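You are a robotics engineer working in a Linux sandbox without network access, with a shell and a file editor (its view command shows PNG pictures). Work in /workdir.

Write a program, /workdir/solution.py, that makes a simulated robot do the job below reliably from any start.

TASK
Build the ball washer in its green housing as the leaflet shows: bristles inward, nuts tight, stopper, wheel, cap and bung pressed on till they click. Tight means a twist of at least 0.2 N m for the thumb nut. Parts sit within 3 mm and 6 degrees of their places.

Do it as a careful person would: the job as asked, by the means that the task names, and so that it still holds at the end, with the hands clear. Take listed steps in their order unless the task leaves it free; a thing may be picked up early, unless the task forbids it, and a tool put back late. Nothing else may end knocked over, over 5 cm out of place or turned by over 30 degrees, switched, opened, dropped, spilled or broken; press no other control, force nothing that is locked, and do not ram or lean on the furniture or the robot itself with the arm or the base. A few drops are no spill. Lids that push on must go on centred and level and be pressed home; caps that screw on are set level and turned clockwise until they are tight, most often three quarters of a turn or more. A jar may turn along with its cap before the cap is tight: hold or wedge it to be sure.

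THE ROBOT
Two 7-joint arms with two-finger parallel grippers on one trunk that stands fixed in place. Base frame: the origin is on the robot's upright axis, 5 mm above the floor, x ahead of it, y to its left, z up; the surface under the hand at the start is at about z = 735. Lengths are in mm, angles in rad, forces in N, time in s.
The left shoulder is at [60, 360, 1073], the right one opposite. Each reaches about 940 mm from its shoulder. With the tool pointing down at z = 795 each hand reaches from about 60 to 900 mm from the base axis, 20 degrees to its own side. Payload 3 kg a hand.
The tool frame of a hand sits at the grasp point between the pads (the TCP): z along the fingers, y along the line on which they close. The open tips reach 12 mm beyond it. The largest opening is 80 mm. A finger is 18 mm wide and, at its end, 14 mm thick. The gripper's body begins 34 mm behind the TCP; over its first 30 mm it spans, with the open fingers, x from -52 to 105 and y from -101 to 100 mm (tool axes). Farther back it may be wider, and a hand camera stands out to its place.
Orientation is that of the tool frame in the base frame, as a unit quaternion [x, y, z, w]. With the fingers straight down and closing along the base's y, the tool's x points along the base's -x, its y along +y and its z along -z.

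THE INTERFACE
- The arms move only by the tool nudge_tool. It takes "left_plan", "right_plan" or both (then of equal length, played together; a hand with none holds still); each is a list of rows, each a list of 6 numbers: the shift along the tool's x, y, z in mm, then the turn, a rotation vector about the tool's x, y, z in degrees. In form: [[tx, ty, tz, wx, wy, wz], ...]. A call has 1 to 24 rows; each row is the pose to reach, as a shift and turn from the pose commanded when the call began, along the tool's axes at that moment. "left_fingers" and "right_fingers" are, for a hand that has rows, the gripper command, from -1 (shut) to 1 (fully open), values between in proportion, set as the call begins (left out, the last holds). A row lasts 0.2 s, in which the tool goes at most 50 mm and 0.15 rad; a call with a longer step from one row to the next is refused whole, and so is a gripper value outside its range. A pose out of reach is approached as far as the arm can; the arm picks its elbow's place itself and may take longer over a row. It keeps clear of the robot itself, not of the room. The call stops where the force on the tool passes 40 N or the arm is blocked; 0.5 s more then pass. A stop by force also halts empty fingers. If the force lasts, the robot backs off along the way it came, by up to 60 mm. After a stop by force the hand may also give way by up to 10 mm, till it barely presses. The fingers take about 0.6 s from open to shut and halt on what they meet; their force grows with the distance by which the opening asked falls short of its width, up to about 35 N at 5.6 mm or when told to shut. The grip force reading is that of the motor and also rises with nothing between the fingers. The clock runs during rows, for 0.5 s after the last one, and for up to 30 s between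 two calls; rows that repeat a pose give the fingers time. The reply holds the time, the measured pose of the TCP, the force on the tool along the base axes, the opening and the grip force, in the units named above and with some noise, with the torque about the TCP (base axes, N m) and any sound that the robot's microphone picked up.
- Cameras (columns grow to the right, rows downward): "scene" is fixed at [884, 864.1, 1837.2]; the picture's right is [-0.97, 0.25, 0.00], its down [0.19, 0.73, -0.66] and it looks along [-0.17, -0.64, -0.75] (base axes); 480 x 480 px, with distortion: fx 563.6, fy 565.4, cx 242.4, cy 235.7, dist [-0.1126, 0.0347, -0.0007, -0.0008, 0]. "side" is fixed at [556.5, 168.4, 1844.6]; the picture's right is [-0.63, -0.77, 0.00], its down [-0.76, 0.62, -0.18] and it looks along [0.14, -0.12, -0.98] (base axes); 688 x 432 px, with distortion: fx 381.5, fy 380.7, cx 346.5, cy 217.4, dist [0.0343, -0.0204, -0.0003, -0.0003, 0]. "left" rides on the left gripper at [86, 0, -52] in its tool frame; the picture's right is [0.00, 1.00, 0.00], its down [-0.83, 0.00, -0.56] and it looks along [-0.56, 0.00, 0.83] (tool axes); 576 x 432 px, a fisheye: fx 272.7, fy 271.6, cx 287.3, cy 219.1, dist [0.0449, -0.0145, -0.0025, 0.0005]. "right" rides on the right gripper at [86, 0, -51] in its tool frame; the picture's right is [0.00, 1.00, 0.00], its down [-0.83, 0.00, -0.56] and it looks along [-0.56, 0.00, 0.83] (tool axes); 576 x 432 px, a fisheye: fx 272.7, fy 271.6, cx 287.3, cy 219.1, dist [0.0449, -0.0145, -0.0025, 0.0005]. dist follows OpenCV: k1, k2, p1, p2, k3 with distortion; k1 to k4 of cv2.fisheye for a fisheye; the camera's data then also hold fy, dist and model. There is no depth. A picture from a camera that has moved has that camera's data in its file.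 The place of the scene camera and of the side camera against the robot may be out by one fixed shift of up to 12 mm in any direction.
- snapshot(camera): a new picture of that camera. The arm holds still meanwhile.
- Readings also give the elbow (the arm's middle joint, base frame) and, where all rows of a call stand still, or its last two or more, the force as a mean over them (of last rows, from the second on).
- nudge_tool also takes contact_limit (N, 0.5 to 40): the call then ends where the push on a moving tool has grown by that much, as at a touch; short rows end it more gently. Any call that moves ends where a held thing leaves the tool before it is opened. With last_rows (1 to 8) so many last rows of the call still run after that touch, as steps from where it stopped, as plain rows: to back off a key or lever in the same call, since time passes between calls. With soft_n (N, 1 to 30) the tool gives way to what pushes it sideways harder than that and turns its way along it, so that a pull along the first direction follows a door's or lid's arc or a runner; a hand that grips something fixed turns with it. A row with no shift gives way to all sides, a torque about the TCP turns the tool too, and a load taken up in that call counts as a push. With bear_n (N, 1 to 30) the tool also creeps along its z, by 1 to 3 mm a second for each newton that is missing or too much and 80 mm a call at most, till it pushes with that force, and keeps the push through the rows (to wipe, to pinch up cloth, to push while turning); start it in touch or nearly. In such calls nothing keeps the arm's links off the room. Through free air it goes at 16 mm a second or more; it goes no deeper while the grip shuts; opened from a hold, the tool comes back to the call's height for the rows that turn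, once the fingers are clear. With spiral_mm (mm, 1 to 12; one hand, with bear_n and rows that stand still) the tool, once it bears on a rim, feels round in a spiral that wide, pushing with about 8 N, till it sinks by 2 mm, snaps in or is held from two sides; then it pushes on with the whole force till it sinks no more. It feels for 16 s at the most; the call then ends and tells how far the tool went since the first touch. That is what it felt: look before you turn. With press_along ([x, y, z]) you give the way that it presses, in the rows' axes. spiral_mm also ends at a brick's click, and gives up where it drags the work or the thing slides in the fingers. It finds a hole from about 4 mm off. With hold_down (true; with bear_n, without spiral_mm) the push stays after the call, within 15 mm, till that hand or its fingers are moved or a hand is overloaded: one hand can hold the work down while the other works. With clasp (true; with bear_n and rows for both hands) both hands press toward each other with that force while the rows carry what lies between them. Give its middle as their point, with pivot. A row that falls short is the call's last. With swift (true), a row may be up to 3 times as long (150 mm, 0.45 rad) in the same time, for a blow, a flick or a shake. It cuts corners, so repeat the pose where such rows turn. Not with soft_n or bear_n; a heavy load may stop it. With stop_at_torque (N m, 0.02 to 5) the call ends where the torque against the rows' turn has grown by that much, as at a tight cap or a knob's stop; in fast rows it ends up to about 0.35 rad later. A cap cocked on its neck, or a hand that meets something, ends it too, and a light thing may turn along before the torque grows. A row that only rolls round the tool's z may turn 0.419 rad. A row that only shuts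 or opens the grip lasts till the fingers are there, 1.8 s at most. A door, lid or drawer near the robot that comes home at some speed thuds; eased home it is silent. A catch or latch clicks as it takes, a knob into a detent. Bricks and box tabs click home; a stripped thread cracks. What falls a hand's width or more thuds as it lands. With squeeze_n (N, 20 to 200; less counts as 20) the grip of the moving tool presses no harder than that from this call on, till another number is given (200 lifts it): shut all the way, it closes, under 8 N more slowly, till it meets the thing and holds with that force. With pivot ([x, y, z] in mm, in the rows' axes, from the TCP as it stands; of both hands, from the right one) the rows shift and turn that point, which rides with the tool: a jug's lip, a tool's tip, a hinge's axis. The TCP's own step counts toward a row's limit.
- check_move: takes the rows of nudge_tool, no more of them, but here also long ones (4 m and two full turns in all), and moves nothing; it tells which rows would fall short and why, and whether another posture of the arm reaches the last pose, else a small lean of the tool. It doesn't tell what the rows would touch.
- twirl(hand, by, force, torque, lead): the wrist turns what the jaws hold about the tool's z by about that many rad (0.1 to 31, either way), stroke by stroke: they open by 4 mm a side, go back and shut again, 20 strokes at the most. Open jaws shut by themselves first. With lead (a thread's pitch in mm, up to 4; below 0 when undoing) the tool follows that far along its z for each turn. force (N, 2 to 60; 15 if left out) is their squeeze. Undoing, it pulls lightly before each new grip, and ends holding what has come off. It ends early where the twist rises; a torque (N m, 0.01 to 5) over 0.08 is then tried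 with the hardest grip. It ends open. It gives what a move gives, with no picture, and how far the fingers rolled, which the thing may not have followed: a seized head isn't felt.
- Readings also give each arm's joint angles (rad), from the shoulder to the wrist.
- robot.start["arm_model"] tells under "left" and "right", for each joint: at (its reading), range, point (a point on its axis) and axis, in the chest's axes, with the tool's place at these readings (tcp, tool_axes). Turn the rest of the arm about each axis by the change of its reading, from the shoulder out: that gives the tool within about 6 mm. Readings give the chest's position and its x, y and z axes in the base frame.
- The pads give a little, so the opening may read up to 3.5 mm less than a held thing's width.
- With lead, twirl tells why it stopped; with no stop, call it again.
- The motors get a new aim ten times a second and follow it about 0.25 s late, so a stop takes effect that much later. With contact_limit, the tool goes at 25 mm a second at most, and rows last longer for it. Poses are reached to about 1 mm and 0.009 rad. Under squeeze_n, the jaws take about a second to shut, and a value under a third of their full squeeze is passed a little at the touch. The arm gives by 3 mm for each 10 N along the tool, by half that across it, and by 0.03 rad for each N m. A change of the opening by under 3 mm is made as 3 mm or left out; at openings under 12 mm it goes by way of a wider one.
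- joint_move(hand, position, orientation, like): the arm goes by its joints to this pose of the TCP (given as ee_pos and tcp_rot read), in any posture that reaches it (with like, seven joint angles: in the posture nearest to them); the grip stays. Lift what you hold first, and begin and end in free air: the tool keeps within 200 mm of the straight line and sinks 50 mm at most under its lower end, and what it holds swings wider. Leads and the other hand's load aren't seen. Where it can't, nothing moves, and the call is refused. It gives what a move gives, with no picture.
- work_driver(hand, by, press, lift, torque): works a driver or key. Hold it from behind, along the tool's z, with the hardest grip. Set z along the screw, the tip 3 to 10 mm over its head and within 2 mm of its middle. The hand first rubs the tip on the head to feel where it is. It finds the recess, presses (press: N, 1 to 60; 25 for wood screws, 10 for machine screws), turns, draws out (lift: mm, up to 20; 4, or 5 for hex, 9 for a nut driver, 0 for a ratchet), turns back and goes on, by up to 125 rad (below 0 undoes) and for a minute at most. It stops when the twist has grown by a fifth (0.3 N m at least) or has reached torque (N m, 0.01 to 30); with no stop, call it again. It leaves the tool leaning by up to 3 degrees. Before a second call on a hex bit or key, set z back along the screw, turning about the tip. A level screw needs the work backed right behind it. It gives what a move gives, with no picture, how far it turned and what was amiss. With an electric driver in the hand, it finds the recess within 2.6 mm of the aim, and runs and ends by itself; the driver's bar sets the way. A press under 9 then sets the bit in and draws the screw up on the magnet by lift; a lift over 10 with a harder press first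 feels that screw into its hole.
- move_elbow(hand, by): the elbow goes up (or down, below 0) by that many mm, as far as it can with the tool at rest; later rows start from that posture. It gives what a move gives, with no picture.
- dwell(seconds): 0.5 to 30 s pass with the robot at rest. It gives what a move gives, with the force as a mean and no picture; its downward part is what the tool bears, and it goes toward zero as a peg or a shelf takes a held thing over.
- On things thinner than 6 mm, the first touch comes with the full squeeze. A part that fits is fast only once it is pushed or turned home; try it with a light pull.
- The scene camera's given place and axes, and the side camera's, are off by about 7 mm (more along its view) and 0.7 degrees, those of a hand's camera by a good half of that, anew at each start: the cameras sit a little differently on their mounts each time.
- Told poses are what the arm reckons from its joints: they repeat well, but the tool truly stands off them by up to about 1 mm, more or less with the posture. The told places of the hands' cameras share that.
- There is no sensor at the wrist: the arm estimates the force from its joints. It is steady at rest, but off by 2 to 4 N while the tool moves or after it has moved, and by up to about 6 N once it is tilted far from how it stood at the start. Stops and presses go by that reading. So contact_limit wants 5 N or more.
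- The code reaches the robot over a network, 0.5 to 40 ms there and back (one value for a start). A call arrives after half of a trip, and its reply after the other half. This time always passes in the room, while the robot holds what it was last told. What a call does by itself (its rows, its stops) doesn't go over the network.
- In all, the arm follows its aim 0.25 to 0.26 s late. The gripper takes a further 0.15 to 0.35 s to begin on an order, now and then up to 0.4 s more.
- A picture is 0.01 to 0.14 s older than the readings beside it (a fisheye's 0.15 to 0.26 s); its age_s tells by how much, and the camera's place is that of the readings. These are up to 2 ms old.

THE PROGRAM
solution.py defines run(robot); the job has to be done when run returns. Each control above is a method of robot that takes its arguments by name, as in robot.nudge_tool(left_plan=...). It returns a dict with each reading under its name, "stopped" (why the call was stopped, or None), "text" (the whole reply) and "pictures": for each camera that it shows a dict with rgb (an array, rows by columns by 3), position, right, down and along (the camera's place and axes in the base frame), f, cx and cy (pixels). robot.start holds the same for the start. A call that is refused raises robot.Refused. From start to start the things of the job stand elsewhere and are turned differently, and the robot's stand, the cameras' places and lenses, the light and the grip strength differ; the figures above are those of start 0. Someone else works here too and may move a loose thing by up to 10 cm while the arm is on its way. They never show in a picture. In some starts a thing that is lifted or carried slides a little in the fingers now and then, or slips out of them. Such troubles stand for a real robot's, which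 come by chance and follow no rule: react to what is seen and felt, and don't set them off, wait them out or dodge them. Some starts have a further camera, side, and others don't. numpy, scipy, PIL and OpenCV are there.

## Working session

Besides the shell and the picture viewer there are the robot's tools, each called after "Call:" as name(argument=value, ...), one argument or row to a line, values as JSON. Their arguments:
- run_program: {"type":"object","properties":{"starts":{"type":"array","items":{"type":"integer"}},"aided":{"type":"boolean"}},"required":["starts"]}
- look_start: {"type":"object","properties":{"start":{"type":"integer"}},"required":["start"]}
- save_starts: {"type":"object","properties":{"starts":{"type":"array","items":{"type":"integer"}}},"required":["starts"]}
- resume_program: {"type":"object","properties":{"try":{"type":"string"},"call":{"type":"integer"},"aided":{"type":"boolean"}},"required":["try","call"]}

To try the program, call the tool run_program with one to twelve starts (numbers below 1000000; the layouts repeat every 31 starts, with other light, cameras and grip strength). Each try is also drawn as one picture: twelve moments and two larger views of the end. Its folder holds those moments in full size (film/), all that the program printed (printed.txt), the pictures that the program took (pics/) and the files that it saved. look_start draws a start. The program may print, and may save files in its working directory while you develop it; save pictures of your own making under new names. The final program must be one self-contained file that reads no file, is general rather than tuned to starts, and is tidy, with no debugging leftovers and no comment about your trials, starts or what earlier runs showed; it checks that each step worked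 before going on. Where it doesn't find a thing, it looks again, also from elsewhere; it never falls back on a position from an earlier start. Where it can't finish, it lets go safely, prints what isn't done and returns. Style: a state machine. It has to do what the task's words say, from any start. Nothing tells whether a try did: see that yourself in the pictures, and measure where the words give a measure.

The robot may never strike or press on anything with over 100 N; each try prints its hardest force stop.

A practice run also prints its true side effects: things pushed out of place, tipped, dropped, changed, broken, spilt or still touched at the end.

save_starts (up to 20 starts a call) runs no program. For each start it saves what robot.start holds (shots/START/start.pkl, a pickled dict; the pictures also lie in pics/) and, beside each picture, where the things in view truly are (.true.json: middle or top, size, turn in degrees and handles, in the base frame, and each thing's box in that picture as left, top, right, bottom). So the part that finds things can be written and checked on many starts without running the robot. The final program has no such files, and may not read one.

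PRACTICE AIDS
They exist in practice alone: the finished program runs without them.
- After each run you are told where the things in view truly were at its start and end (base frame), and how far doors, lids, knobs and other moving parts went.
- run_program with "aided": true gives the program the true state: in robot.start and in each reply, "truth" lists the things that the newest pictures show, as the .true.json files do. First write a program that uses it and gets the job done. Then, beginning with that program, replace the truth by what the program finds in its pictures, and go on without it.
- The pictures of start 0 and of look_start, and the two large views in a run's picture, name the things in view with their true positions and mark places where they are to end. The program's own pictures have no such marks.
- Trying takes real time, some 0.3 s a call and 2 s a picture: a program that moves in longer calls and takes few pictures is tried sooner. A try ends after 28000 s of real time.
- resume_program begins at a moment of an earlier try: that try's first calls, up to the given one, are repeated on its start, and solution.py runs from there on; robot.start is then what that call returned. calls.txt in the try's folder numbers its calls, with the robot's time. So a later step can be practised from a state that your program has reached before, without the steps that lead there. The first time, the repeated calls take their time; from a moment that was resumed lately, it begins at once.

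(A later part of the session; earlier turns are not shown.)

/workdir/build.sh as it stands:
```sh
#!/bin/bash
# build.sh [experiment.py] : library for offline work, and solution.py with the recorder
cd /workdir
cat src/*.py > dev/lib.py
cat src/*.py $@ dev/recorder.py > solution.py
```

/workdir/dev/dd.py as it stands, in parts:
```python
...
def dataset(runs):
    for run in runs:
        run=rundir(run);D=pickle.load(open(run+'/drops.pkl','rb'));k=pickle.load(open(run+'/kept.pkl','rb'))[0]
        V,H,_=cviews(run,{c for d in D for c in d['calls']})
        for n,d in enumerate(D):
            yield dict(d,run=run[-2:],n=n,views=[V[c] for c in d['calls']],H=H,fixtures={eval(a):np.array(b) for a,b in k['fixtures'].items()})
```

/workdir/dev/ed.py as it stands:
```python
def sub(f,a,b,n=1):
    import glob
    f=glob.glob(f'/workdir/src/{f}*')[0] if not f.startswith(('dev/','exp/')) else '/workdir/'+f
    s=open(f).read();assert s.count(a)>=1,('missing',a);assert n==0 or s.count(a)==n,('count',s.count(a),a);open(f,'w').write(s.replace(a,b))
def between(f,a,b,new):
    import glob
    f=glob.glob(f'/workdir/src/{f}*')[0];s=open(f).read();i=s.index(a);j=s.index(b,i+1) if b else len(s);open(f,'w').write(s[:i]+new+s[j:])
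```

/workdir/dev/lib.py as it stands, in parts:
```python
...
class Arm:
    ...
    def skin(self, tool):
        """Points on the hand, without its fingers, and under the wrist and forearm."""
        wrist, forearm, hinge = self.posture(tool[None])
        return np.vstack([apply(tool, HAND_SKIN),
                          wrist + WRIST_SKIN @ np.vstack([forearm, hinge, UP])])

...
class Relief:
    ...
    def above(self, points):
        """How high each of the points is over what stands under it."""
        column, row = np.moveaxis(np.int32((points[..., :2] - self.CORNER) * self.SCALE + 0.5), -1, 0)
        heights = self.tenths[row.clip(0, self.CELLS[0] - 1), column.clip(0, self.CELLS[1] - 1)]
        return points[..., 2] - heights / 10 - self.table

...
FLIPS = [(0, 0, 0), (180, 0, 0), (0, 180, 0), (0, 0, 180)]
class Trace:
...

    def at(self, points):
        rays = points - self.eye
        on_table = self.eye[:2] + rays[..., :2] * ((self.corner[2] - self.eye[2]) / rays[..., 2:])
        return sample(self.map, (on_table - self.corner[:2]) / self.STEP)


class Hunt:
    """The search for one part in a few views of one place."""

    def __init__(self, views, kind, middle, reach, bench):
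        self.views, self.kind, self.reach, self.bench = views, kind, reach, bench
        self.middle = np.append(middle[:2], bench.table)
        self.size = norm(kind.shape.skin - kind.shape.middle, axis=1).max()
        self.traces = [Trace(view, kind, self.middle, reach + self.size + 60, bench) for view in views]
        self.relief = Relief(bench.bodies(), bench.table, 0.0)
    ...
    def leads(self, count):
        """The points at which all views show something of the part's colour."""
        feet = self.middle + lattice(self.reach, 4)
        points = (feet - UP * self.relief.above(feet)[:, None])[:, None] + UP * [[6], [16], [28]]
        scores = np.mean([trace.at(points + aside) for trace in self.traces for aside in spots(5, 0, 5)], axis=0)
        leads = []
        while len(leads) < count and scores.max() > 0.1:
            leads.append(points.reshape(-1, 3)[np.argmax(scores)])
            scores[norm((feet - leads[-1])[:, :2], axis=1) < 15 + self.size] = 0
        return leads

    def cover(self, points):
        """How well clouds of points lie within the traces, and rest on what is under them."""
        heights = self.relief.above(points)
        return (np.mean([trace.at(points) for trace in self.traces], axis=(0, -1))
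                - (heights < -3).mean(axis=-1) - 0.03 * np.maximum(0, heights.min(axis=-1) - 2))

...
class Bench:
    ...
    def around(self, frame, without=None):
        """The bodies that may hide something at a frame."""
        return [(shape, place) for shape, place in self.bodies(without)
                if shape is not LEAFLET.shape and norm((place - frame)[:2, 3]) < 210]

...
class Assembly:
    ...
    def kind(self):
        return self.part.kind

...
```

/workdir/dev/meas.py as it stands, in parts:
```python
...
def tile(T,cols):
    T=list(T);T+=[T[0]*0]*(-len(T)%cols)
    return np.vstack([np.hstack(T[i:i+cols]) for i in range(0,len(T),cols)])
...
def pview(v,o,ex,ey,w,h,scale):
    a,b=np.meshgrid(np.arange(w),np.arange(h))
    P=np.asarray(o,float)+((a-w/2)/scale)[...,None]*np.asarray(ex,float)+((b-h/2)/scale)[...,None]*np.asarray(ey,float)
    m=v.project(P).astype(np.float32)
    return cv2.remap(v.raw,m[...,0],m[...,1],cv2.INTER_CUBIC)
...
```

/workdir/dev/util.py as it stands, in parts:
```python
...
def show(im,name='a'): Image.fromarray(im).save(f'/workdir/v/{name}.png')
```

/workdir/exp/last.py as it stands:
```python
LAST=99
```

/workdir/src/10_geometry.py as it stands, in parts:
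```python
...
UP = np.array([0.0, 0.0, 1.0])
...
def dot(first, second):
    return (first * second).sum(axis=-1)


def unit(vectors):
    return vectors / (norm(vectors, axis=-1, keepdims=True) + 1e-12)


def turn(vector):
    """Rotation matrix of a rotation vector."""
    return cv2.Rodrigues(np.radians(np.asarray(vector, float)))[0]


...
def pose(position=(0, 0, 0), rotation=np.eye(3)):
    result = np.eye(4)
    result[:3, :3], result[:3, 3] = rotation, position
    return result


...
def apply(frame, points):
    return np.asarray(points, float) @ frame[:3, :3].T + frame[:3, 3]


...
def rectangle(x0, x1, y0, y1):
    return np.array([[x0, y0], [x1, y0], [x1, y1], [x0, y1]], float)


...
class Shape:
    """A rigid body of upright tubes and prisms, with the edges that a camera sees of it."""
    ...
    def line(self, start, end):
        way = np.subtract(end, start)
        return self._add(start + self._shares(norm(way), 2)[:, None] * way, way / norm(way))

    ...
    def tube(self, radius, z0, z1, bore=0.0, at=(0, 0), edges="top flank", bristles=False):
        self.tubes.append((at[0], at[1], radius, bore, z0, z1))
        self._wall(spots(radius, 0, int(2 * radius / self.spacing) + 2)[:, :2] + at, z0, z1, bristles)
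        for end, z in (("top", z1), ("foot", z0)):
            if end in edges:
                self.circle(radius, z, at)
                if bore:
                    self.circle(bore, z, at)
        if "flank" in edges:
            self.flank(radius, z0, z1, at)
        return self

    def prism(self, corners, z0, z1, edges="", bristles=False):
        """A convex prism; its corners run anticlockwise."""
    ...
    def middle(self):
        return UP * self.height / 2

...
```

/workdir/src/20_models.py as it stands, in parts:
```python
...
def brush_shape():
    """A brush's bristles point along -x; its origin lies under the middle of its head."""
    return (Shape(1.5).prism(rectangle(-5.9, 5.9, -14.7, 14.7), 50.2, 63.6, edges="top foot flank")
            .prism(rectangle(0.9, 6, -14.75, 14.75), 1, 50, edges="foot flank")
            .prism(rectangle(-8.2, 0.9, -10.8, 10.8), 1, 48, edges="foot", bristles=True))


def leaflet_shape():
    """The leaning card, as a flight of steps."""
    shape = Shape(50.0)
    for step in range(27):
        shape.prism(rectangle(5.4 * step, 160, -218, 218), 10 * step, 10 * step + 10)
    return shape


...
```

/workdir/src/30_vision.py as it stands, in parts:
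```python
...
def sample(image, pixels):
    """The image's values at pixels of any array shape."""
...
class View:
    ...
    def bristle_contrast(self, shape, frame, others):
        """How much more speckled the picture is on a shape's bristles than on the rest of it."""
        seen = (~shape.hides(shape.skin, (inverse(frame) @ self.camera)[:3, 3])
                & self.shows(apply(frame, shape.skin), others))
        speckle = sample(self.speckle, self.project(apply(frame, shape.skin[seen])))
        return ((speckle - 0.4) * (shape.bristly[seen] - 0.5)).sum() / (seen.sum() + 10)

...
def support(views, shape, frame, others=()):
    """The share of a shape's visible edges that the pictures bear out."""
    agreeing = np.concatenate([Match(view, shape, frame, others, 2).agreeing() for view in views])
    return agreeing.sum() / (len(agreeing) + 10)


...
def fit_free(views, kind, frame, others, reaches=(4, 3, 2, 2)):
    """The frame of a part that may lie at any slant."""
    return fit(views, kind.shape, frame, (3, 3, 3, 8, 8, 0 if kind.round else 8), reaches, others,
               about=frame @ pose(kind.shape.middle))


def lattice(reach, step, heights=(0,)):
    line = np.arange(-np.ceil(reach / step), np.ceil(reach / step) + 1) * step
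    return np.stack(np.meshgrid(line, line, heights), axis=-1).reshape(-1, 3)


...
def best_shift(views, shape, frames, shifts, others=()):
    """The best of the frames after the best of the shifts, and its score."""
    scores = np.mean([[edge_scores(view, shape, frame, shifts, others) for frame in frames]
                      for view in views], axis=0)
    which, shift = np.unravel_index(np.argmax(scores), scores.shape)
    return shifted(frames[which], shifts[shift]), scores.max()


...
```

```bash
cd /workdir && cat dev/t_hunt.py dev/dd.py dev/ed.py exp/e7.py dev/meas.py; cat notes.sh resume.sh; ls runs | tail -30
```

```text
from dd import *
import time,multiprocessing as mp
cv2.setNumThreads(1)
def work(run):
    out=[];extra=[]
    for d in dataset([run]):
        B=Bench(d['H']);B.fixtures=d['fixtures'];B.parts=[Part(K[n],f) for n,f in d['left']]+extra;k=K[d['kind']];t=time.time()
        if len(sys.argv)>1 and not any(a in k.name for a in sys.argv[1:]): continue
        tr=d['truth'];c=np.array(tr['centre']) if tr else d['at']
        if c[2]<700: continue
        V=d['views'][-3:];h=Hunt(V,k,c+(9,-9,0),40 if tr else 180,B);leads=h.leads(1 if tr else 3);m,f=h.best(leads)
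        s=f"{d['run']}.{d['n']} {k.name[:6]} {m:.2f}"
        if f is not None:
            alt=max([a for a,g in h.found if g is not None and (g[:3,2]@f[:3,2]<0.8 or not k.round and g[:3,0]@f[:3,0]<0.8 or norm((g-f)[:3,3])>10)]+[0])
            s+=f"/{alt:.2f} s{support(V,k.shape,f,B.around(f)):.2f} t{tilt_of(f):.0f}"+(f"/{tr['tilt']} e{norm(apply(f,k.shape.middle)-c):.1f}" if tr else '')
            T=[]
            for v in V[::2]:
                im=overlay(v,[(k.shape,f)],min(2.2,40/h.size*norm(f[:3,3]-v.camera[:3,3])/200),150,B.around(f)).copy();cv2.putText(im,s[:4],(2,12),0,0.4,(0,255,255));T.append(im if im.shape[:2]==(150,150) else np.zeros((150,150,3),np.uint8))
            if m>0.6: extra.append(Part(k,f))
        else: T=[]
        out.append((s+f" {time.time()-t:.0f}s",T,(d['run'],d['n'],k.name,m,f)))
    return out
R=sum(mp.Pool(2).map(work,['027_start38','027_start49','027_start59','027_start45']),[])
print('; '.join(r[0] for r in R));show(tile([t for r in R for t in r[1]],12));pickle.dump([r[2] for r in R],open('hunt.pkl','wb'))
from ctx import *
K={k.name:k for k,_ in STEPS}
def dataset(runs):
    for run in runs:
        run=rundir(run);D=pickle.load(open(run+'/drops.pkl','rb'));k=pickle.load(open(run+'/kept.pkl','rb'))[0]
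        V,H,_=cviews(run,{c for d in D for c in d['calls']})
        for n,d in enumerate(D):
            yield dict(d,run=run[-2:],n=n,views=[V[c] for c in d['calls']],H=H,fixtures={eval(a):np.array(b) for a,b in k['fixtures'].items()})
def sub(f,a,b,n=1):
    import glob
    f=glob.glob(f'/workdir/src/{f}*')[0] if not f.startswith(('dev/','exp/')) else '/workdir/'+f
    s=open(f).read();assert s.count(a)>=1,('missing',a);assert n==0 or s.count(a)==n,('count',s.count(a),a);open(f,'w').write(s.replace(a,b))
def between(f,a,b,new):
    import glob
    f=glob.glob(f'/workdir/src/{f}*')[0];s=open(f).read();i=s.index(a);j=s.index(b,i+1) if b else len(s);open(f,'w').write(s[:i]+new+s[j:])

def run(robot):
    import pickle
    A = Assembly(robot); A.survey(); keep(A); B = A.bench
    rng = np.random.default_rng(int(abs(B.housing[:3, 3].sum()) * 1000)); out = []
    late = [NUT, NUT, STOPPER, BUSH, WHEEL, GROOVE_BRUSH, POST, CAP, BUNG, ROTOR]
    kinds = [STIFF_BRUSH, SOFT_BRUSH, SOFT_BRUSH] + [late[i] for i in sorted(rng.permutation(10)[:7])] + [[FLOOR_BRUSH, RING, COVER][rng.integers(3)]]
    for kind in kinds:
        try:
            loose = [p for p in B.all_of(kind)]
            if not loose: continue
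            A.part = loose[rng.integers(len(loose))]; A.seat = dict(STEPS)[kind][0]; A.goal = B.housing @ A.seat
            A.plan = best_plan(kind, A.rate(A.part, A.part.frame), A.rate(A.part, A.goal, 50))
            if not A.plan.arm or A.approach() is not State.GRASP: continue
            A.grasp(); arm = A.arm
            end = A.place_pose(kind.entry + 25); level = max(end[2, 3], B.table + 114 + A.plan.grip.lowest + 12)
            top = arm.within_reach(raised(arm.tool, level - arm.tool[2, 3]))
            way = arm.way(arm.tool, top, 30) + arm.way(top, arm.within_reach(raised(end, level - end[2, 3])), 30)
            cut = rng.integers(1, max(3, len(way) - 3))
            arm.follow(way[:cut]); arm.follow(way[cut:cut + 4], opening=arm.width + 10); A.held = None
            B.parts.remove(A.part); at = np.append(way[min(cut, len(way) - 1)][:2, 3], B.table); calls = []
            for d in (300, 230):
                bearing = arm.bearing(at); nearer = at - polar(max(0, norm((at - arm.shoulder)[:2]) - 780), bearing)
                for tool in (arm.aimed(nearer, d, bearing + 180, -10), arm.aimed(nearer, d, bearing - 90 * arm.sense, 10), arm.over(at, d)):
                    tool = arm.within_reach(raised(tool, max(0, B.table + 135 - tool[2, 3])))
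                    A.travel(arm, tool, opening=80); arm.look(); calls.append(len(_rec.log) - 1)
                T = [t for l in _rec.log[calls[0]:] for t in l[2].get("truth", []) if kind.name in t["name"] and all(norm((t["centre"] - p.frame[:3, 3])[:2]) > 12 for p in B.parts) and all(norm(np.subtract(t["centre"], o["truth"]["centre"])) > 3 for o in out if o["truth"])]
                if T: at = np.append(T[-1]["centre"][:2], B.table)
                if T and T[-1]["centre"][2] < B.table - 10: break
            out.append(dict(kind=kind.name, calls=calls, at=way[min(cut, len(way) - 1)][:3, 3], truth=T[-1] if T else None, left=[(p.kind.name, p.frame) for p in B.parts]))
            note("dropped", kind.name, out[-1]["at"] - (0, 0, B.table), T and (np.round(np.array(T[-1]["centre"]) - np.append(out[-1]["at"][:2], B.table)).tolist(), T[-1]["tilt"]))
            pickle.dump(out, open("drops.pkl", "wb"))
        except (Trouble, IndexError) as e:
            note("trouble", kind.name, repr(e)); A.held = None; A.arm.move(raised(A.arm.tool, 60))
from lib import *
from util import show,gam,grid
import pickle
NOM=pose((86,0,-52),np.array([[0,1,0],[-np.cos(np.radians(34.2)),0,-np.sin(np.radians(34.2))],[-np.sin(np.radians(34.2)),0,np.cos(np.radians(34.2))]]).T)
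def load_views(run):
    L=pickle.load(open(run+'/log.pkl','rb'));V=[]
    told={}
    for h in('left','right'):
        ms=[]
        for l in L:
            if l['hand']==h:
                c=camera_pose(l['pic']);R=c[:3,:3]@NOM[:3,:3].T
                ms.append(R.T@(c[:3,3]-l['read'][h+'_ee_pos']))
        if ms: told[h]=pose(np.mean(ms,0),NOM[:3,:3])
    for l in L:
        h=l['hand'];v=View(l['pic'],camera_pose(l['pic'])@inverse(told[h]),told[h],l['read'][h+'_width']);v.hand=h;v.tag=l['tag'];v.raw=np.asarray(l['pic']['rgb']);V.append(v)
    return V
def overlay(v,bodies,sc=2,crop=None,others=(),own=False,g=0.7):
    im=gam(cv2.resize(v.raw,None,fx=sc,fy=sc,interpolation=cv2.INTER_CUBIC),g)
    allp=[]
    for s,f in bodies:
        m=Match(v,s,f,others,2)
        px=m.found-m.normals*m.offsets[:,None]; allp.append(px)
        for p,a in zip(px,m.agreeing()):
            cv2.circle(im,tuple((((p+0.5)*sc-0.5)*16).astype(int)),16,(0,255,255) if a else (255,0,255),-1,cv2.LINE_AA,4)
    if crop:
        P=np.vstack(allp); c=((P.min(0)+P.max(0))/2*sc).astype(int) if len(P) else np.array([crop,crop])
        im=cv2.copyMakeBorder(im,crop,crop,crop,crop,cv2.BORDER_CONSTANT)[c[1]+crop//2:c[1]+crop//2+crop,c[0]+crop//2:c[0]+crop//2+crop]
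    return im
def tile(T,cols):
    T=list(T);T+=[T[0]*0]*(-len(T)%cols)
    return np.vstack([np.hstack(T[i:i+cols]) for i in range(0,len(T),cols)])
def shape_fit(make,par,frame,views,free,reaches,pose_spread,mounts=None,jitter=0.0,others=(),ps=5):
    """fit pose + named shape parameters (+ mounts, + per view offsets)"""
    par=dict(par);hands=sorted({v.hand for v in views}) if mounts is not None else []
    nv=len(views) if jitter else 0
    x=np.zeros(6+len(free)+6*len(hands)+6*nv)
    spread=np.r_[pose_spread,[ps]*len(free),[6,6,6,.8,.8,.8]*len(hands),[jitter]*0,([jitter]*3+[jitter/8]*3)*nv]
    tools=[v.tool for v in views];m0=[v.mount for v in views];piv=frame[:3,3].copy()
    cache={}
    def unpack(x):
        key=tuple(x[6:6+len(free)])
        p=dict(par)
        for k,d in zip(free,key): p[k]+=d
        if key not in cache: cache[key]=make(**p)
        o=6+len(free)
        for i,v in enumerate(views):
            if hands: j=o+6*hands.index(v.hand); v.mount=moved(m0[i],x[j:j+6],m0[i][:3,3])
            if nv: j=o+6*len(hands)+6*i; v.tool=moved(tools[i],x[j:j+6],tools[i][:3,3])
        return cache[key],moved(frame,x[:6],piv),p
    for reach in reaches:
        s,f,p=unpack(x);M=[];S=[]
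        for v in views: M.append(Match(v,s,f,others,reach));S.append(v.seen)
        n0=len(s.edges);base=s
        def err(x):
            s,f,_=unpack(x);E=[]
            if len(s.edges)!=n0: s=base
            for m,seen in zip(M,S):
                c=m.view.camera
                m.points=s.outline((inverse(f)@c)[:3,3])[0][seen]
                E.append(m.errors(inverse(c)@f))
            return np.concatenate(E)
        x=robust_step(err,np.concatenate([m.weights for m in M]),x,spread,max(0.7,reach/3))
    s,f,p=unpack(x)
    print('support',[round(float(m.agreeing().mean()),2) for m in M],'med',np.round(np.median(np.abs(err(x))),2))
    print('pose',f[:3,3].round(2),round(yaw_of(f),2),round(tilt_of(f),2),{k:round(float(p[k]),2) for k in free})
    o=6+len(free)
    for i,h in enumerate(hands):
        print(h,x[o+6*i:o+6*i+6].round(2)); mounts[h]=[v.mount for v in views if v.hand==h][0]
    if nv and hands: print(x[o+6*len(hands):].reshape(-1,6).round(2))
    return s,f,p
def views005():
    V=load_views('/workdir/runs/005_start2');x=pickle.load(open('/workdir/dev/sift005.pkl','rb'))
    for i,v in enumerate(V):
        o=0 if v.hand=='left' else 6
        v.tool=moved(v.tool,x[12+6*i:18+6*i],v.tool[:3,3]);v.mount=moved(v.mount,x[o:o+6],v.mount[:3,3])
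    return V
def pview(v,o,ex,ey,w,h,scale):
    a,b=np.meshgrid(np.arange(w),np.arange(h))
    P=np.asarray(o,float)+((a-w/2)/scale)[...,None]*np.asarray(ex,float)+((b-h/2)/scale)[...,None]*np.asarray(ey,float)
    m=v.project(P).astype(np.float32)
    return cv2.remap(v.raw,m[...,0],m[...,1],cv2.INTER_CUBIC)
def tri(obs):
    from scipy.optimize import least_squares
    v=obs[0][0];r=least_squares(lambda P:np.concatenate([v.project(P)-uv for v,uv in obs]),apply(v.camera,(0,0,180)))
    return r.x,np.abs(r.fun).max()
#!/bin/bash
# notes.sh [run-suffix] [exclude-regex]
f=$(ls -d /workdir/runs/*$1 | tail -1)/notes.txt
grep -Ev "${2:-seen|goal|held|width}" $f | sed -E 's/stopped in row [0-9]+ \((left|right) hand\): //g; s/the force on the tool changed by as much as was asked; the ?c?/touch/; s/the (left|right) tool went since the first touch/went/; s/it sank and bears again, or is held from two sides; the com?/sank/' | awk '/ turn /{printf "%s%s%s ", ($3=="True"?"":"!"), substr($8,4),$9; next}/resettle/{printf "R "; next}{print ""; printf "%s ", substr($0,1,260)}' | sed 's/\.0\([],]\)/\1/g; s/, /,/g'; echo
#!/bin/bash
# resume.sh run done last [extra.py]: builds solution.py to go on from the moment that many parts were done; prints the call
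cd /workdir
python - <<P
import pickle,glob
K=pickle.load(open(sorted(glob.glob('runs/*$1'))[-1]+'/kept.pkl','rb'))
k=[k for k in K if k['done']==$2][0]
open('exp/resume.py','w').write(f"from numpy import float64\nRESUME={k!r}\nLAST=$3\nSTOP_AT_NUT=False\n");print('call',k['call'])
P
./build.sh exp/resume.py $4
014_start2
015_start2
016_start2
017_start2
018_start2
019_start2
020_start2
021_start2
022_start2
023_start2
024_start2
025_start31
025_start32
025_start34
025_start35
025_start36
025_start37
025_start40
025_start41
025_start43
025_start52
025_start54
025_start61
026_start2
027_start38
027_start45
027_start47
027_start49
027_start50
027_start59
```

View /workdir/start0/pics/000_side.png

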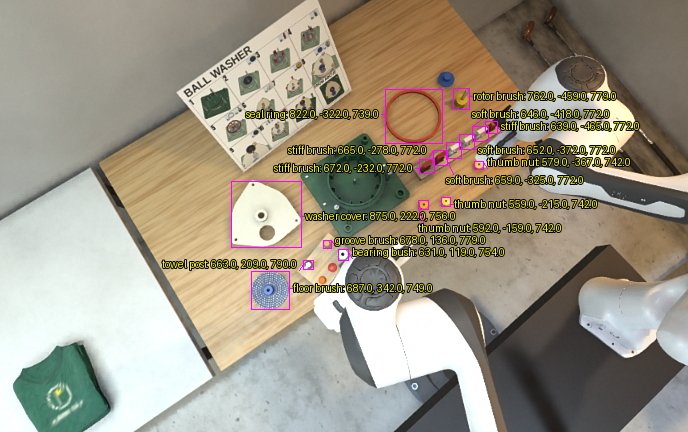

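```bash
cd /workdir/dev && python - <<'E'
from ed import *
sub('10','[:, :2] + at, z0','[:, :2] + at[:2], z0')
E
cd .. && ./build.sh exp/last.py && cd dev && cat ctx.py util.py && time python t_hunt.py 2>&1 | tail -20
```

```text
# replay a run offline with its own solution.py up to a call; gives the Assembly object and calibrated views
import sys,os,pickle,io,contextlib
from rec import *
def mounts_of(run):
    run=rundir(run);f=run+'/cal.pkl'
    if os.path.exists(run+'/kept.pkl'):
        k=pickle.load(open(run+'/kept.pkl','rb'))[0]
        return {h:np.array(m) for h,m in k['mounts'].items()},np.array(k['fixtures']['HOUSING']),[(p[0],np.array(p[1])) for p in k['parts']]
    if not os.path.exists(f):
        src=open(run+'/solution.py').read().split('# ---- development recorder')[0]
        import types;m=types.ModuleType('old');sys.modules['old']=m;g=m.__dict__;exec(src,g);g['note']=lambda *a:None
        A=g['Assembly'](Replay(run))
        try: A.survey()
        except End as e: print(e)
        pickle.dump(({a.name:a.mount for a in A.arms},A.bench.housing,[(p.kind.name,p.frame) for p in A.bench.parts]),open(f,'wb'))
    return pickle.load(open(f,'rb'))
def cviews(run,only=None,cal=None):
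    M,H,P=mounts_of(cal or run);V=rec_views(run,only)
    for v in V: v.mount=M[v.hand]
    return {v.call:v for v in V},H,P
def replay(run,stop,hook=None,patch=None):
    """runs the try's own program offline up to a call; hook(A,args) is called at each note"""
    run=rundir(run);src=open(run+'/solution.py').read().split('# ---- development recorder')[0]
    import types;m=types.ModuleType('old');sys.modules['old']=m;g=m.__dict__;exec(src,g)
    R=Replay(run,stop);A=g['Assembly'](R);g['note']=lambda *a:hook(A,R.i,a) if hook else None
    try: A.run()
    except End as e: pass
    except Exception as e: print('ended',repr(e))
    return A
def states(run):
    run=rundir(run);f=run+'/states.pkl'
    if not os.path.exists(f):
        S=[]
        replay(run,10**9,lambda A,i,a:S.append(dict(call=i,tag=a[0],kind=A.part and A.kind.name,frame=A.part and A.part.frame,held=A.held,goal=A.goal)))
        pickle.dump(S,open(f,'wb'))
    return pickle.load(open(f,'rb'))
def multi_fit(make,par,inst,free,reaches,ps=3):
    """inst: list of dict(views,frame,spread,about,others)"""
    x=np.zeros(len(free)+6*len(inst));spread=np.r_[[ps]*len(free),np.concatenate([np.maximum(i['spread'],1e-3) for i in inst])];cache={}
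    def unpack(x):
        key=tuple(x[:len(free)]);p=dict(par)
        for k,d in zip(free,key): p[k]+=d
        if key not in cache: cache[key]=make(**p)
        F=[]
        for j,i in enumerate(inst):
            s=x[len(free)+6*j:][:6];ab=i.get('about',i['frame']);F.append(ab@pose(s[:3],turn(s[3:]))@inverse(ab)@i['frame'])
        return cache[key],F,p
    for reach in reaches:
        s,F,p=unpack(x);M=[];base=s
        for j,i in enumerate(inst):
            for v in i['views']: m=Match(v,s,F[j],i.get('others',()),reach);M.append((j,m,v.seen))
        def err(x):
            s,F,_=unpack(x);E=[]
            if len(s.edges)!=len(base.edges): s=base
            for j,m,seen in M:
                c=m.view.camera;m.points=s.outline((inverse(F[j])@c)[:3,3])[0][seen];E.append(m.errors(inverse(c)@F[j]))
            return np.concatenate(E)
        x=robust_step(err,np.concatenate([m.weights for _,m,_ in M]),x,spread,max(0.7,reach/3))
    s,F,p=unpack(x)
    print('support',[round(float(m.agreeing().mean()),2) for _,m,_ in M],'med',np.round(np.median(np.abs(err(x))),2))
    print({k:round(float(p[k]),2) for k in free})
    return s,F,p,x[len(free):].reshape(-1,6)
import json,glob,pickle,numpy as np
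from geo import *
def truth(s):
    seen={};
    for f in sorted(glob.glob(f'/workdir/shots/{s}/pics/*.true.json')):
        for t in json.load(open(f))['things']:
            t.pop('box',None); seen[json.dumps(t)]=t
    return list(seen.values())
def cams(s): return {k:load(f'/workdir/shots/{s}/pics/000_{k}.png') for k in('side','scene','left','right')}
def tablez(s): return [t for t in truth(s) if t['name']=='thumb nut'][0]['foot_top_z'][0]
def grid(im,scale,step=10,lab=20,flipx=1,flipy=1,x0=0,y0=0):
    im=im.copy();h,w=im.shape[:2];o=im.copy()
    for ax,n,fl,c0 in ((0,w,flipx,x0),(1,h,flipy,y0)):
        half=n/2/scale
        for v in np.arange(np.ceil((c0-half)/step)*step,c0+half,step):
            q=int(round(n/2+fl*(v-c0)*scale))
            big=abs(v/lab-round(v/lab))<1e-6
            cv2.line(o,(q,0) if ax==0 else (0,q),(q,h) if ax==0 else (w,q),(0,255,255) if big else (160,160,255),1)
            if big:
                for t in (im,o): cv2.putText(t,f'{v:g}',(q+2,12) if ax==0 else (2,q-2),0,0.42,(255,255,0),1)
    return cv2.addWeighted(im,0.7,o,0.3,0)
def gam(im,g=0.6): return (255*(im/255.)**g).astype(np.uint8)
def show(im,name='a'): Image.fromarray(im).save(f'/workdir/v/{name}.png')
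38.0 soft b 0.65/0.62 s0.46 t87/90 e3.7 1s; 38.1 soft b 0.45/0.44 s0.31 t39/90 e25.2 1s; 38.2 thumb  0.74/0.67 s0.57 t30/0 e7.9 1s; 38.3 stoppe 0.90/0.88 s0.37 t29 10s; 38.4 bearin 0.36/0.35 s0.17 t32/74 e16.8 1s; 38.5 cap 0.67/0.49 s0.47 t73 7s; 38.6 bung 0.75/0.64 s0.47 t113 5s; 38.7 rotor  0.67/0.28 s0.36 t9/24 e14.2 2s; 49.0 stiff  0.72/0.69 s0.41 t97/91 e4.2 1s; 49.1 soft b 0.59/0.55 s0.46 t85/90 e2.3 1s; 49.2 soft b 0.49/0.49 s0.42 t141/90 e20.8 2s; 49.3 thumb  0.68/0.46 s0.47 t37/180 e2.4 1s; 49.4 stoppe 1.37/0.88 s0.92 t1 8s; 49.5 bearin 0.59/0.40 s0.53 t171/180 e1.8 1s; 49.7 towel  0.72/0.52 s0.61 t128/128 e0.8 1s; 49.8 bung 1.08/0.79 s0.73 t1 7s; 49.9 rotor  1.10/0.53 s0.78 t81/81 e1.1 1s; 49.10 seal r 1.19/1.18 s0.93 t0 7s; 59.0 stiff  0.88/0.80 s0.48 t99/90 e2.2 1s; 59.1 thumb  0.58/0.49 s0.35 t119/0 e5.3 1s; 59.2 thumb  0.66/0.61 s0.42 t58/0 e3.5 1s; 59.3 stoppe 1.33/0.88 s0.87 t0 4s; 59.4 wheel 0.51/0.50 s0.29 t134 7s; 59.5 towel  0.65/0.64 s0.13 t82/90 e110.4 1s; 59.6 rotor  0.92/0.55 s0.64 t85/84 e2.3 1s; 59.7 floor  0.93/0.40 s0.73 t16/16 e0.8 1s; 45.0 stiff  0.98/0.87 s0.52 t90/90 e3.4 1s; 45.1 soft b 0.86/0.86 s0.49 t100/80 e5.6 1s; 45.2 soft b 0.62/0.62 s0.41 t90/90 e5.9 2s; 45.3 thumb  0.50/0.45 s0.27 t114/0 e7.2 1s; 45.4 thumb  0.64/0.43 s0.32 t71/0 e3.6 1s; 45.5 wheel 0.75/0.72 s0.27 t56 5s; 45.6 groove 0.65/0.61 s0.08 t83/97 e47.8 1s; 45.7 towel  0.88/0.58 s0.59 t89/90 e1.3 1s; 45.8 bung 0.85/0.74 s0.65 t2 2s; 45.9 rotor  1.16/0.55 s0.81 t100/100 e0.9 1s; 45.10 cover 0.97/0.62 s0.52 t0/0 e12.4 2s
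real	0m56.486s
user	1m46.073s
sys	0m1.103s
```

View /workdir/v/a.png

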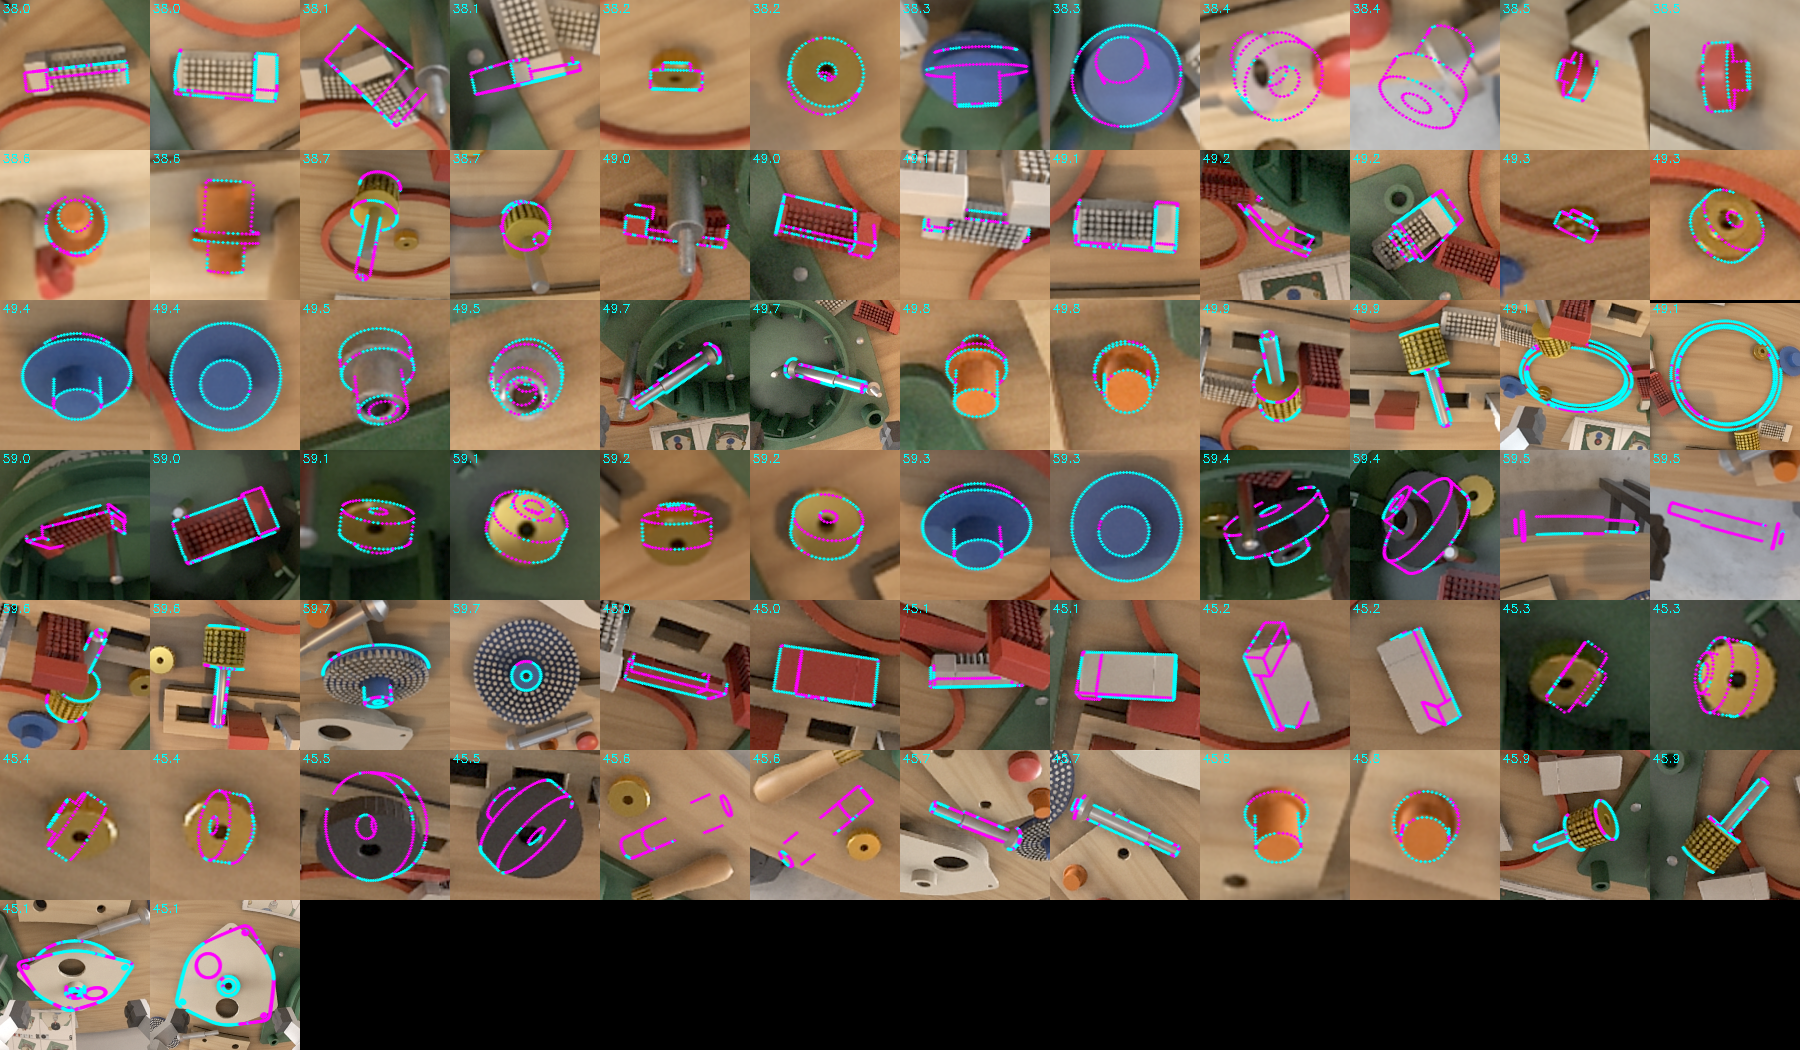

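```bash
cd /workdir/dev && python - <<'E'
from dd import *
T=[]
for d in dataset(['027_start38','027_start45']):
    if d['n']<3: print(d['truth'])
    if d['n']<3 and 'brush' in d['kind'] or d['kind'] in('groove brush',):
        c=np.array(d['truth']['centre'])
        for v in d['views'][-3:]:
            cam=v.camera;z=unit(c-cam[:3,3]);ex=unit(np.cross(cam[:3,1],z));ey=np.cross(z,ex)
            T.append(gam(pview(v,c,ex,ey,260,260,2.7),0.7))
show(tile(T,6))
E
```

```text
{'name': 'soft brush', 'centre': [759.0, 14.0, 739.0], 'size': [30.0, 14.0, 64.0], 'yaw': 162.0, 'tilt': 90, 'foot_top_z': [731.0, 746.0]}
{'name': 'soft brush', 'centre': [769.0, 37.0, 753.0], 'size': [30.0, 14.0, 64.0], 'yaw': 93.0, 'tilt': 90, 'foot_top_z': [746.0, 760.0]}
{'name': 'thumb nut', 'centre': [848.0, -35.0, 738.0], 'size': [26.0, 26.0, 14.0], 'yaw': -21.0, 'tilt': 0, 'foot_top_z': [731.0, 745.0]}
{'name': 'stiff brush', 'centre': [647.0, -315.0, 752.0], 'size': [30.0, 14.0, 64.0], 'yaw': -14.0, 'tilt': 90, 'foot_top_z': [739.0, 765.0]}
{'name': 'soft brush', 'centre': [677.0, -284.0, 757.0], 'size': [30.0, 14.0, 64.0], 'yaw': -6.0, 'tilt': 80, 'foot_top_z': [739.0, 774.0]}
{'name': 'soft brush', 'centre': [753.0, -368.0, 748.0], 'size': [30.0, 14.0, 64.0], 'yaw': 104.0, 'tilt': 90, 'foot_top_z': [741.0, 756.0]}
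```

View /workdir/v/a.png

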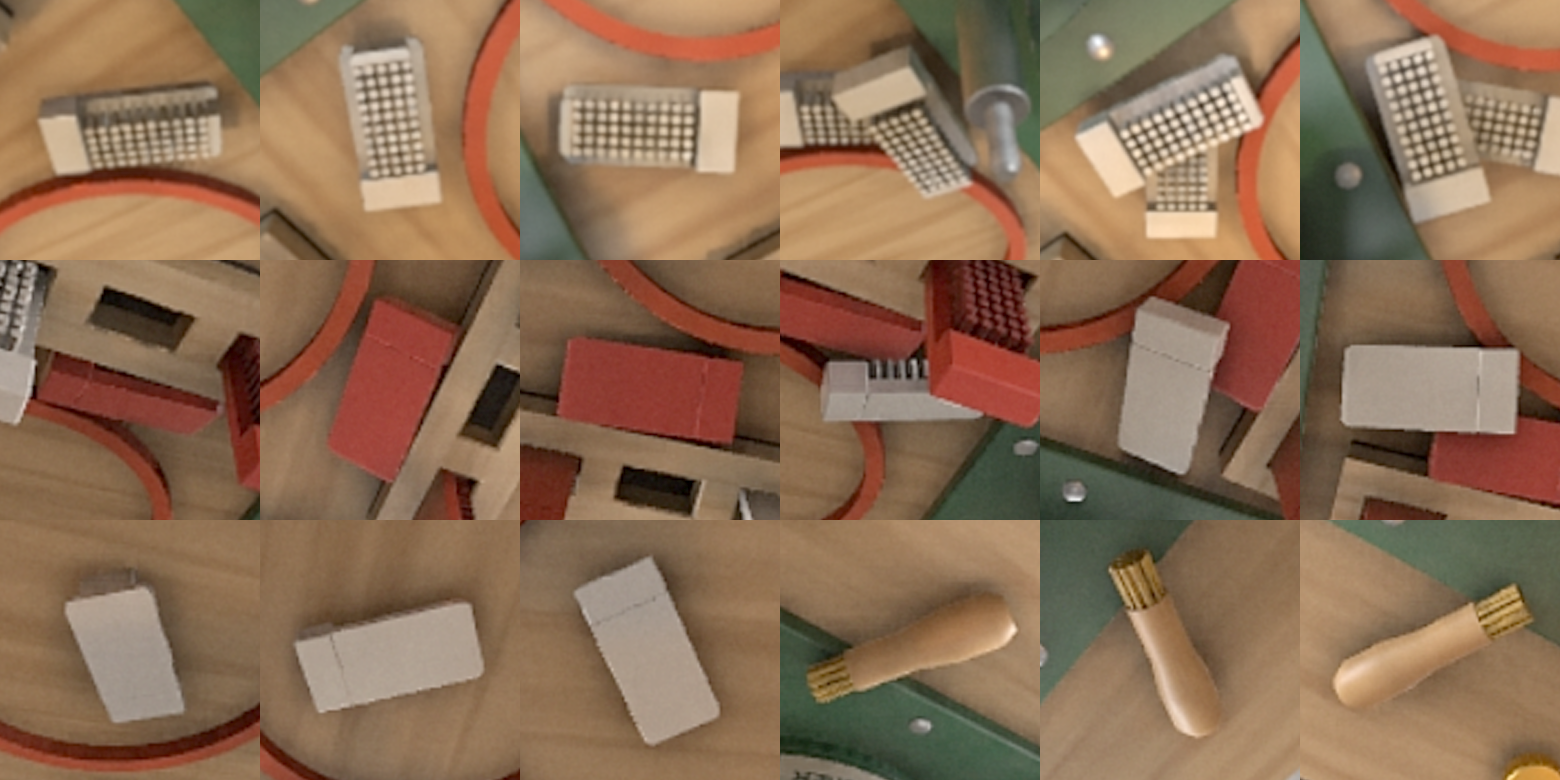

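```bash
cd /workdir/dev && python - <<'E'
from ed import *
between('55','    def at(self, points):','class Hunt','''    def cast(self, points):
        rays = points - self.eye
        return self.eye[:2] + rays[..., :2] * ((self.corner[2] - self.eye[2]) / rays[..., 2:])

    def at(self, shadows):
        return sample(self.map, (shadows - self.corner[:2]) / self.STEP)

    def filled(self, clouds):
        """For clouds of points: how well each lies within the trace, and how much of it it covers."""
        shadows = self.cast(clouds)
        x, y = np.moveaxis(shadows - shadows.mean(axis=-2, keepdims=True), -1, 0)
        return self.at(shadows).mean(axis=-1), np.sqrt(dot(x, x) * dot(y, y) - dot(x, y) ** 2)


''')
sub('55','trace.at(points + aside)','trace.at(trace.cast(points + aside))')
between('55','    def cover(self, points):',None,'''    def cover(self, clouds):
        """How well clouds of points fill the traces, and rest on what is under them."""
        within, area = np.moveaxis([trace.filled(clouds) for trace in self.traces], 1, 0)
        gap = self.relief.above(clouds)
        return ((within + AREA * np.log(area)).mean(axis=0) - (gap < -2).mean(axis=-1)
                - 0.02 * np.minimum(np.abs(gap.min(axis=-1)), 10))

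    def swarm(self, lead):
        """Frames near a lead that cover the traces well: many random ones settle, and the worst drop out."""
        turns = Rotation.random(2000, self.random).as_matrix()
        places = lead + self.random.normal(size=(len(turns), 3)) * self.size * (0.5, 0.5, 0.15)
        scores = np.full(len(turns), -np.inf)
        for spread in np.geomspace(0.3, 0.02, 120):
            steps = self.random.normal(size=(2, len(turns), 3)) * spread
            new_turns, new_places = Rotation.from_rotvec(steps[0]).as_matrix() @ turns, places + steps[1] * self.size / 2
            new_scores = self.cover(self.points @ new_turns.transpose(0, 2, 1) + new_places[:, None])
            better = new_scores > scores + GRAV * (new_places - places)[:, 2]
            turns[better], places[better], scores[better] = new_turns[better], new_places[better], new_scores[better]
            kept = np.argsort(-scores)[:max(200, int(0.93 * len(turns)))]
            turns, places, scores = turns[kept], places[kept], scores[kept]
        frames = []
        for axes, place in zip(turns, places):
            likeness = [np.abs(dot(axes.T, frame[:3, :3].T))[2 * self.kind.round:].min() for frame in frames]
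            if max(likeness, default=0) < 0.97:
                frames.append(pose(place, axes))
        return frames[:12]

    def merit(self, frame, others):
        """How well edges, colours and bristles bear a frame out."""
        shape = self.kind.shape
        cloud = apply(frame, self.points + shape.middle)
        return (support(self.views, shape, frame, others)
                + 0.5 * np.mean([trace.filled(cloud)[0] for trace in self.traces])
                + np.mean([view.bristle_contrast(shape, frame, others) for view in self.views]))

    def polished(self, frame, others):
        frame, _ = best_shift(self.views, self.kind.shape, [frame], lattice(3, 1.5, (-3, -1.5, 0, 1.5, 3)), others)
        frame = fit_free(self.views, self.kind, frame, others, (6, 4, 3, 2, 2))
        return self.merit(frame, others), frame

    def best(self, leads):
        """The likeliest frame near any of the leads, and its merit."""
        shape, found = self.kind.shape, [(0.0, None)]
        for rough in itertools.chain(*map(self.swarm, leads)):
            for flip in FLIPS[:2 if self.kind.round else 4]:
                found.append(self.polished(rough @ pose(0, turn(flip)) @ pose(-shape.middle), self.bench.around(rough)))
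        found.sort(key=lambda entry: -entry[0])
        for _, frame in found[:3]:
            for flip in FLIPS[:2 if self.kind.round else 4] if frame is not None else ():
                found.append(self.polished(frame @ pose(shape.middle, turn(flip)) @ pose(-shape.middle), self.bench.around(frame)))
        self.found = found  #dev
        return max(found, key=lambda entry: entry[0])
AREA,GRAV=0.7,0.012
''')
sub('10','''        return UP * self.height / 2''','''        return (self.skin.min(axis=0) + self.skin.max(axis=0)) / 2''')
sub('10','int(2 * radius / self.spacing) + 2)','2 * int(radius / self.spacing) + 2)')
between('20','    return (Shape(1.5).prism(rectangle(-5.9','def leaflet_shape','''    shape = (Shape(1.5).prism(rectangle(-5.9, 5.9, -14.7, 14.7), 50.2, 63.6, edges="top foot flank")
             .prism(rectangle(0.9, 6, -14.75, 14.75), 3, 50, edges="flank")
             .prism(rectangle(0.9, 6, -12, 12), 0, 3, edges="foot")
             .prism(rectangle(-8.2, 0.9, -10.8, 10.8), 4, 48, bristles=True))
    for x, side in itertools.product((0.9, 6), (1, -1)):
        shape.line((x, side * 12, 0), (x, side * 14.75, 3))
    return shape


''')
E
cd .. && ./build.sh exp/last.py && cd dev && time python t_hunt.py 2>&1 | tail -20
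```

```text
38.0 soft b 0.99/0.91 s0.76 t90/90 e1.0 5s; 38.1 soft b 0.92/0.68 s0.79 t92/90 e1.4 6s; 38.2 thumb  1.06/0.86 s0.83 t3/0 e0.7 2s; 38.3 stoppe 1.11/0.99 s0.66 t171 14s; 38.4 bearin 0.53/0.53 s0.18 t120/74 e45.6 3s; 38.5 cap 0.91/0.81 s0.72 t92 9s; 38.6 bung 0.93/0.63 s0.64 t101 10s; 38.7 rotor  0.51/0.50 s0.32 t89/24 e38.8 4s; 49.0 stiff  1.01/0.84 s0.69 t92/91 e0.9 5s; 49.1 soft b 1.00/0.82 s0.77 t89/90 e1.8 6s; 49.2 soft b 0.64/0.58 s0.65 t85/90 e2.7 7s; 49.3 thumb  0.82/0.80 s0.67 t175/180 e0.8 2s; 49.4 stoppe 1.37/0.94 s0.91 t1 10s; 49.5 bearin 0.74/0.42 s0.70 t179/180 e1.4 4s; 49.7 towel  0.67/0.55 s0.56 t128/128 e7.2 3s; 49.8 bung 1.09/0.79 s0.73 t1 11s; 49.9 rotor  0.58/0.25 s0.32 t66/81 e37.4 4s; 49.10 seal r 0.32/0.32 s0.29 t119 14s; 59.0 stiff  1.10/0.96 s0.74 t85/90 e2.7 6s; 59.1 thumb  0.87/0.74 s0.75 t4/0 e0.5 2s; 59.2 thumb  1.00/0.79 s0.82 t5/0 e1.1 2s; 59.3 stoppe 1.34/0.96 s0.87 t1 10s; 59.4 wheel 0.42/0.37 s0.42 t136 14s; 59.5 towel  0.70/0.69 s0.22 t98/90 e106.8 3s; 59.6 rotor  1.03/0.49 s0.77 t84/84 e0.9 4s; 59.7 floor  0.92/0.49 s0.74 t16/16 e0.8 4s; 45.0 stiff  1.17/1.05 s0.74 t89/90 e0.7 7s; 45.1 soft b 1.21/1.08 s0.83 t80/80 e0.6 8s; 45.2 soft b 1.19/1.12 s0.73 t93/90 e1.5 4s; 45.3 thumb  0.89/0.78 s0.74 t4/0 e0.7 2s; 45.4 thumb  1.05/0.85 s0.82 t4/0 e0.5 2s; 45.5 wheel 1.08/0.87 s0.68 t2 12s; 45.6 groove 0.80/0.76 s0.26 t106/97 e69.4 3s; 45.7 towel  0.91/0.60 s0.63 t91/90 e2.5 3s; 45.8 bung 0.71/0.70 s0.42 t138 7s; 45.9 rotor  1.18/0.52 s0.82 t101/100 e0.7 4s; 45.10 cover 0.35/0.33 s0.34 t45/0 e214.2 7s
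real	2m13.269s
user	3m54.988s
sys	0m1.347s
```

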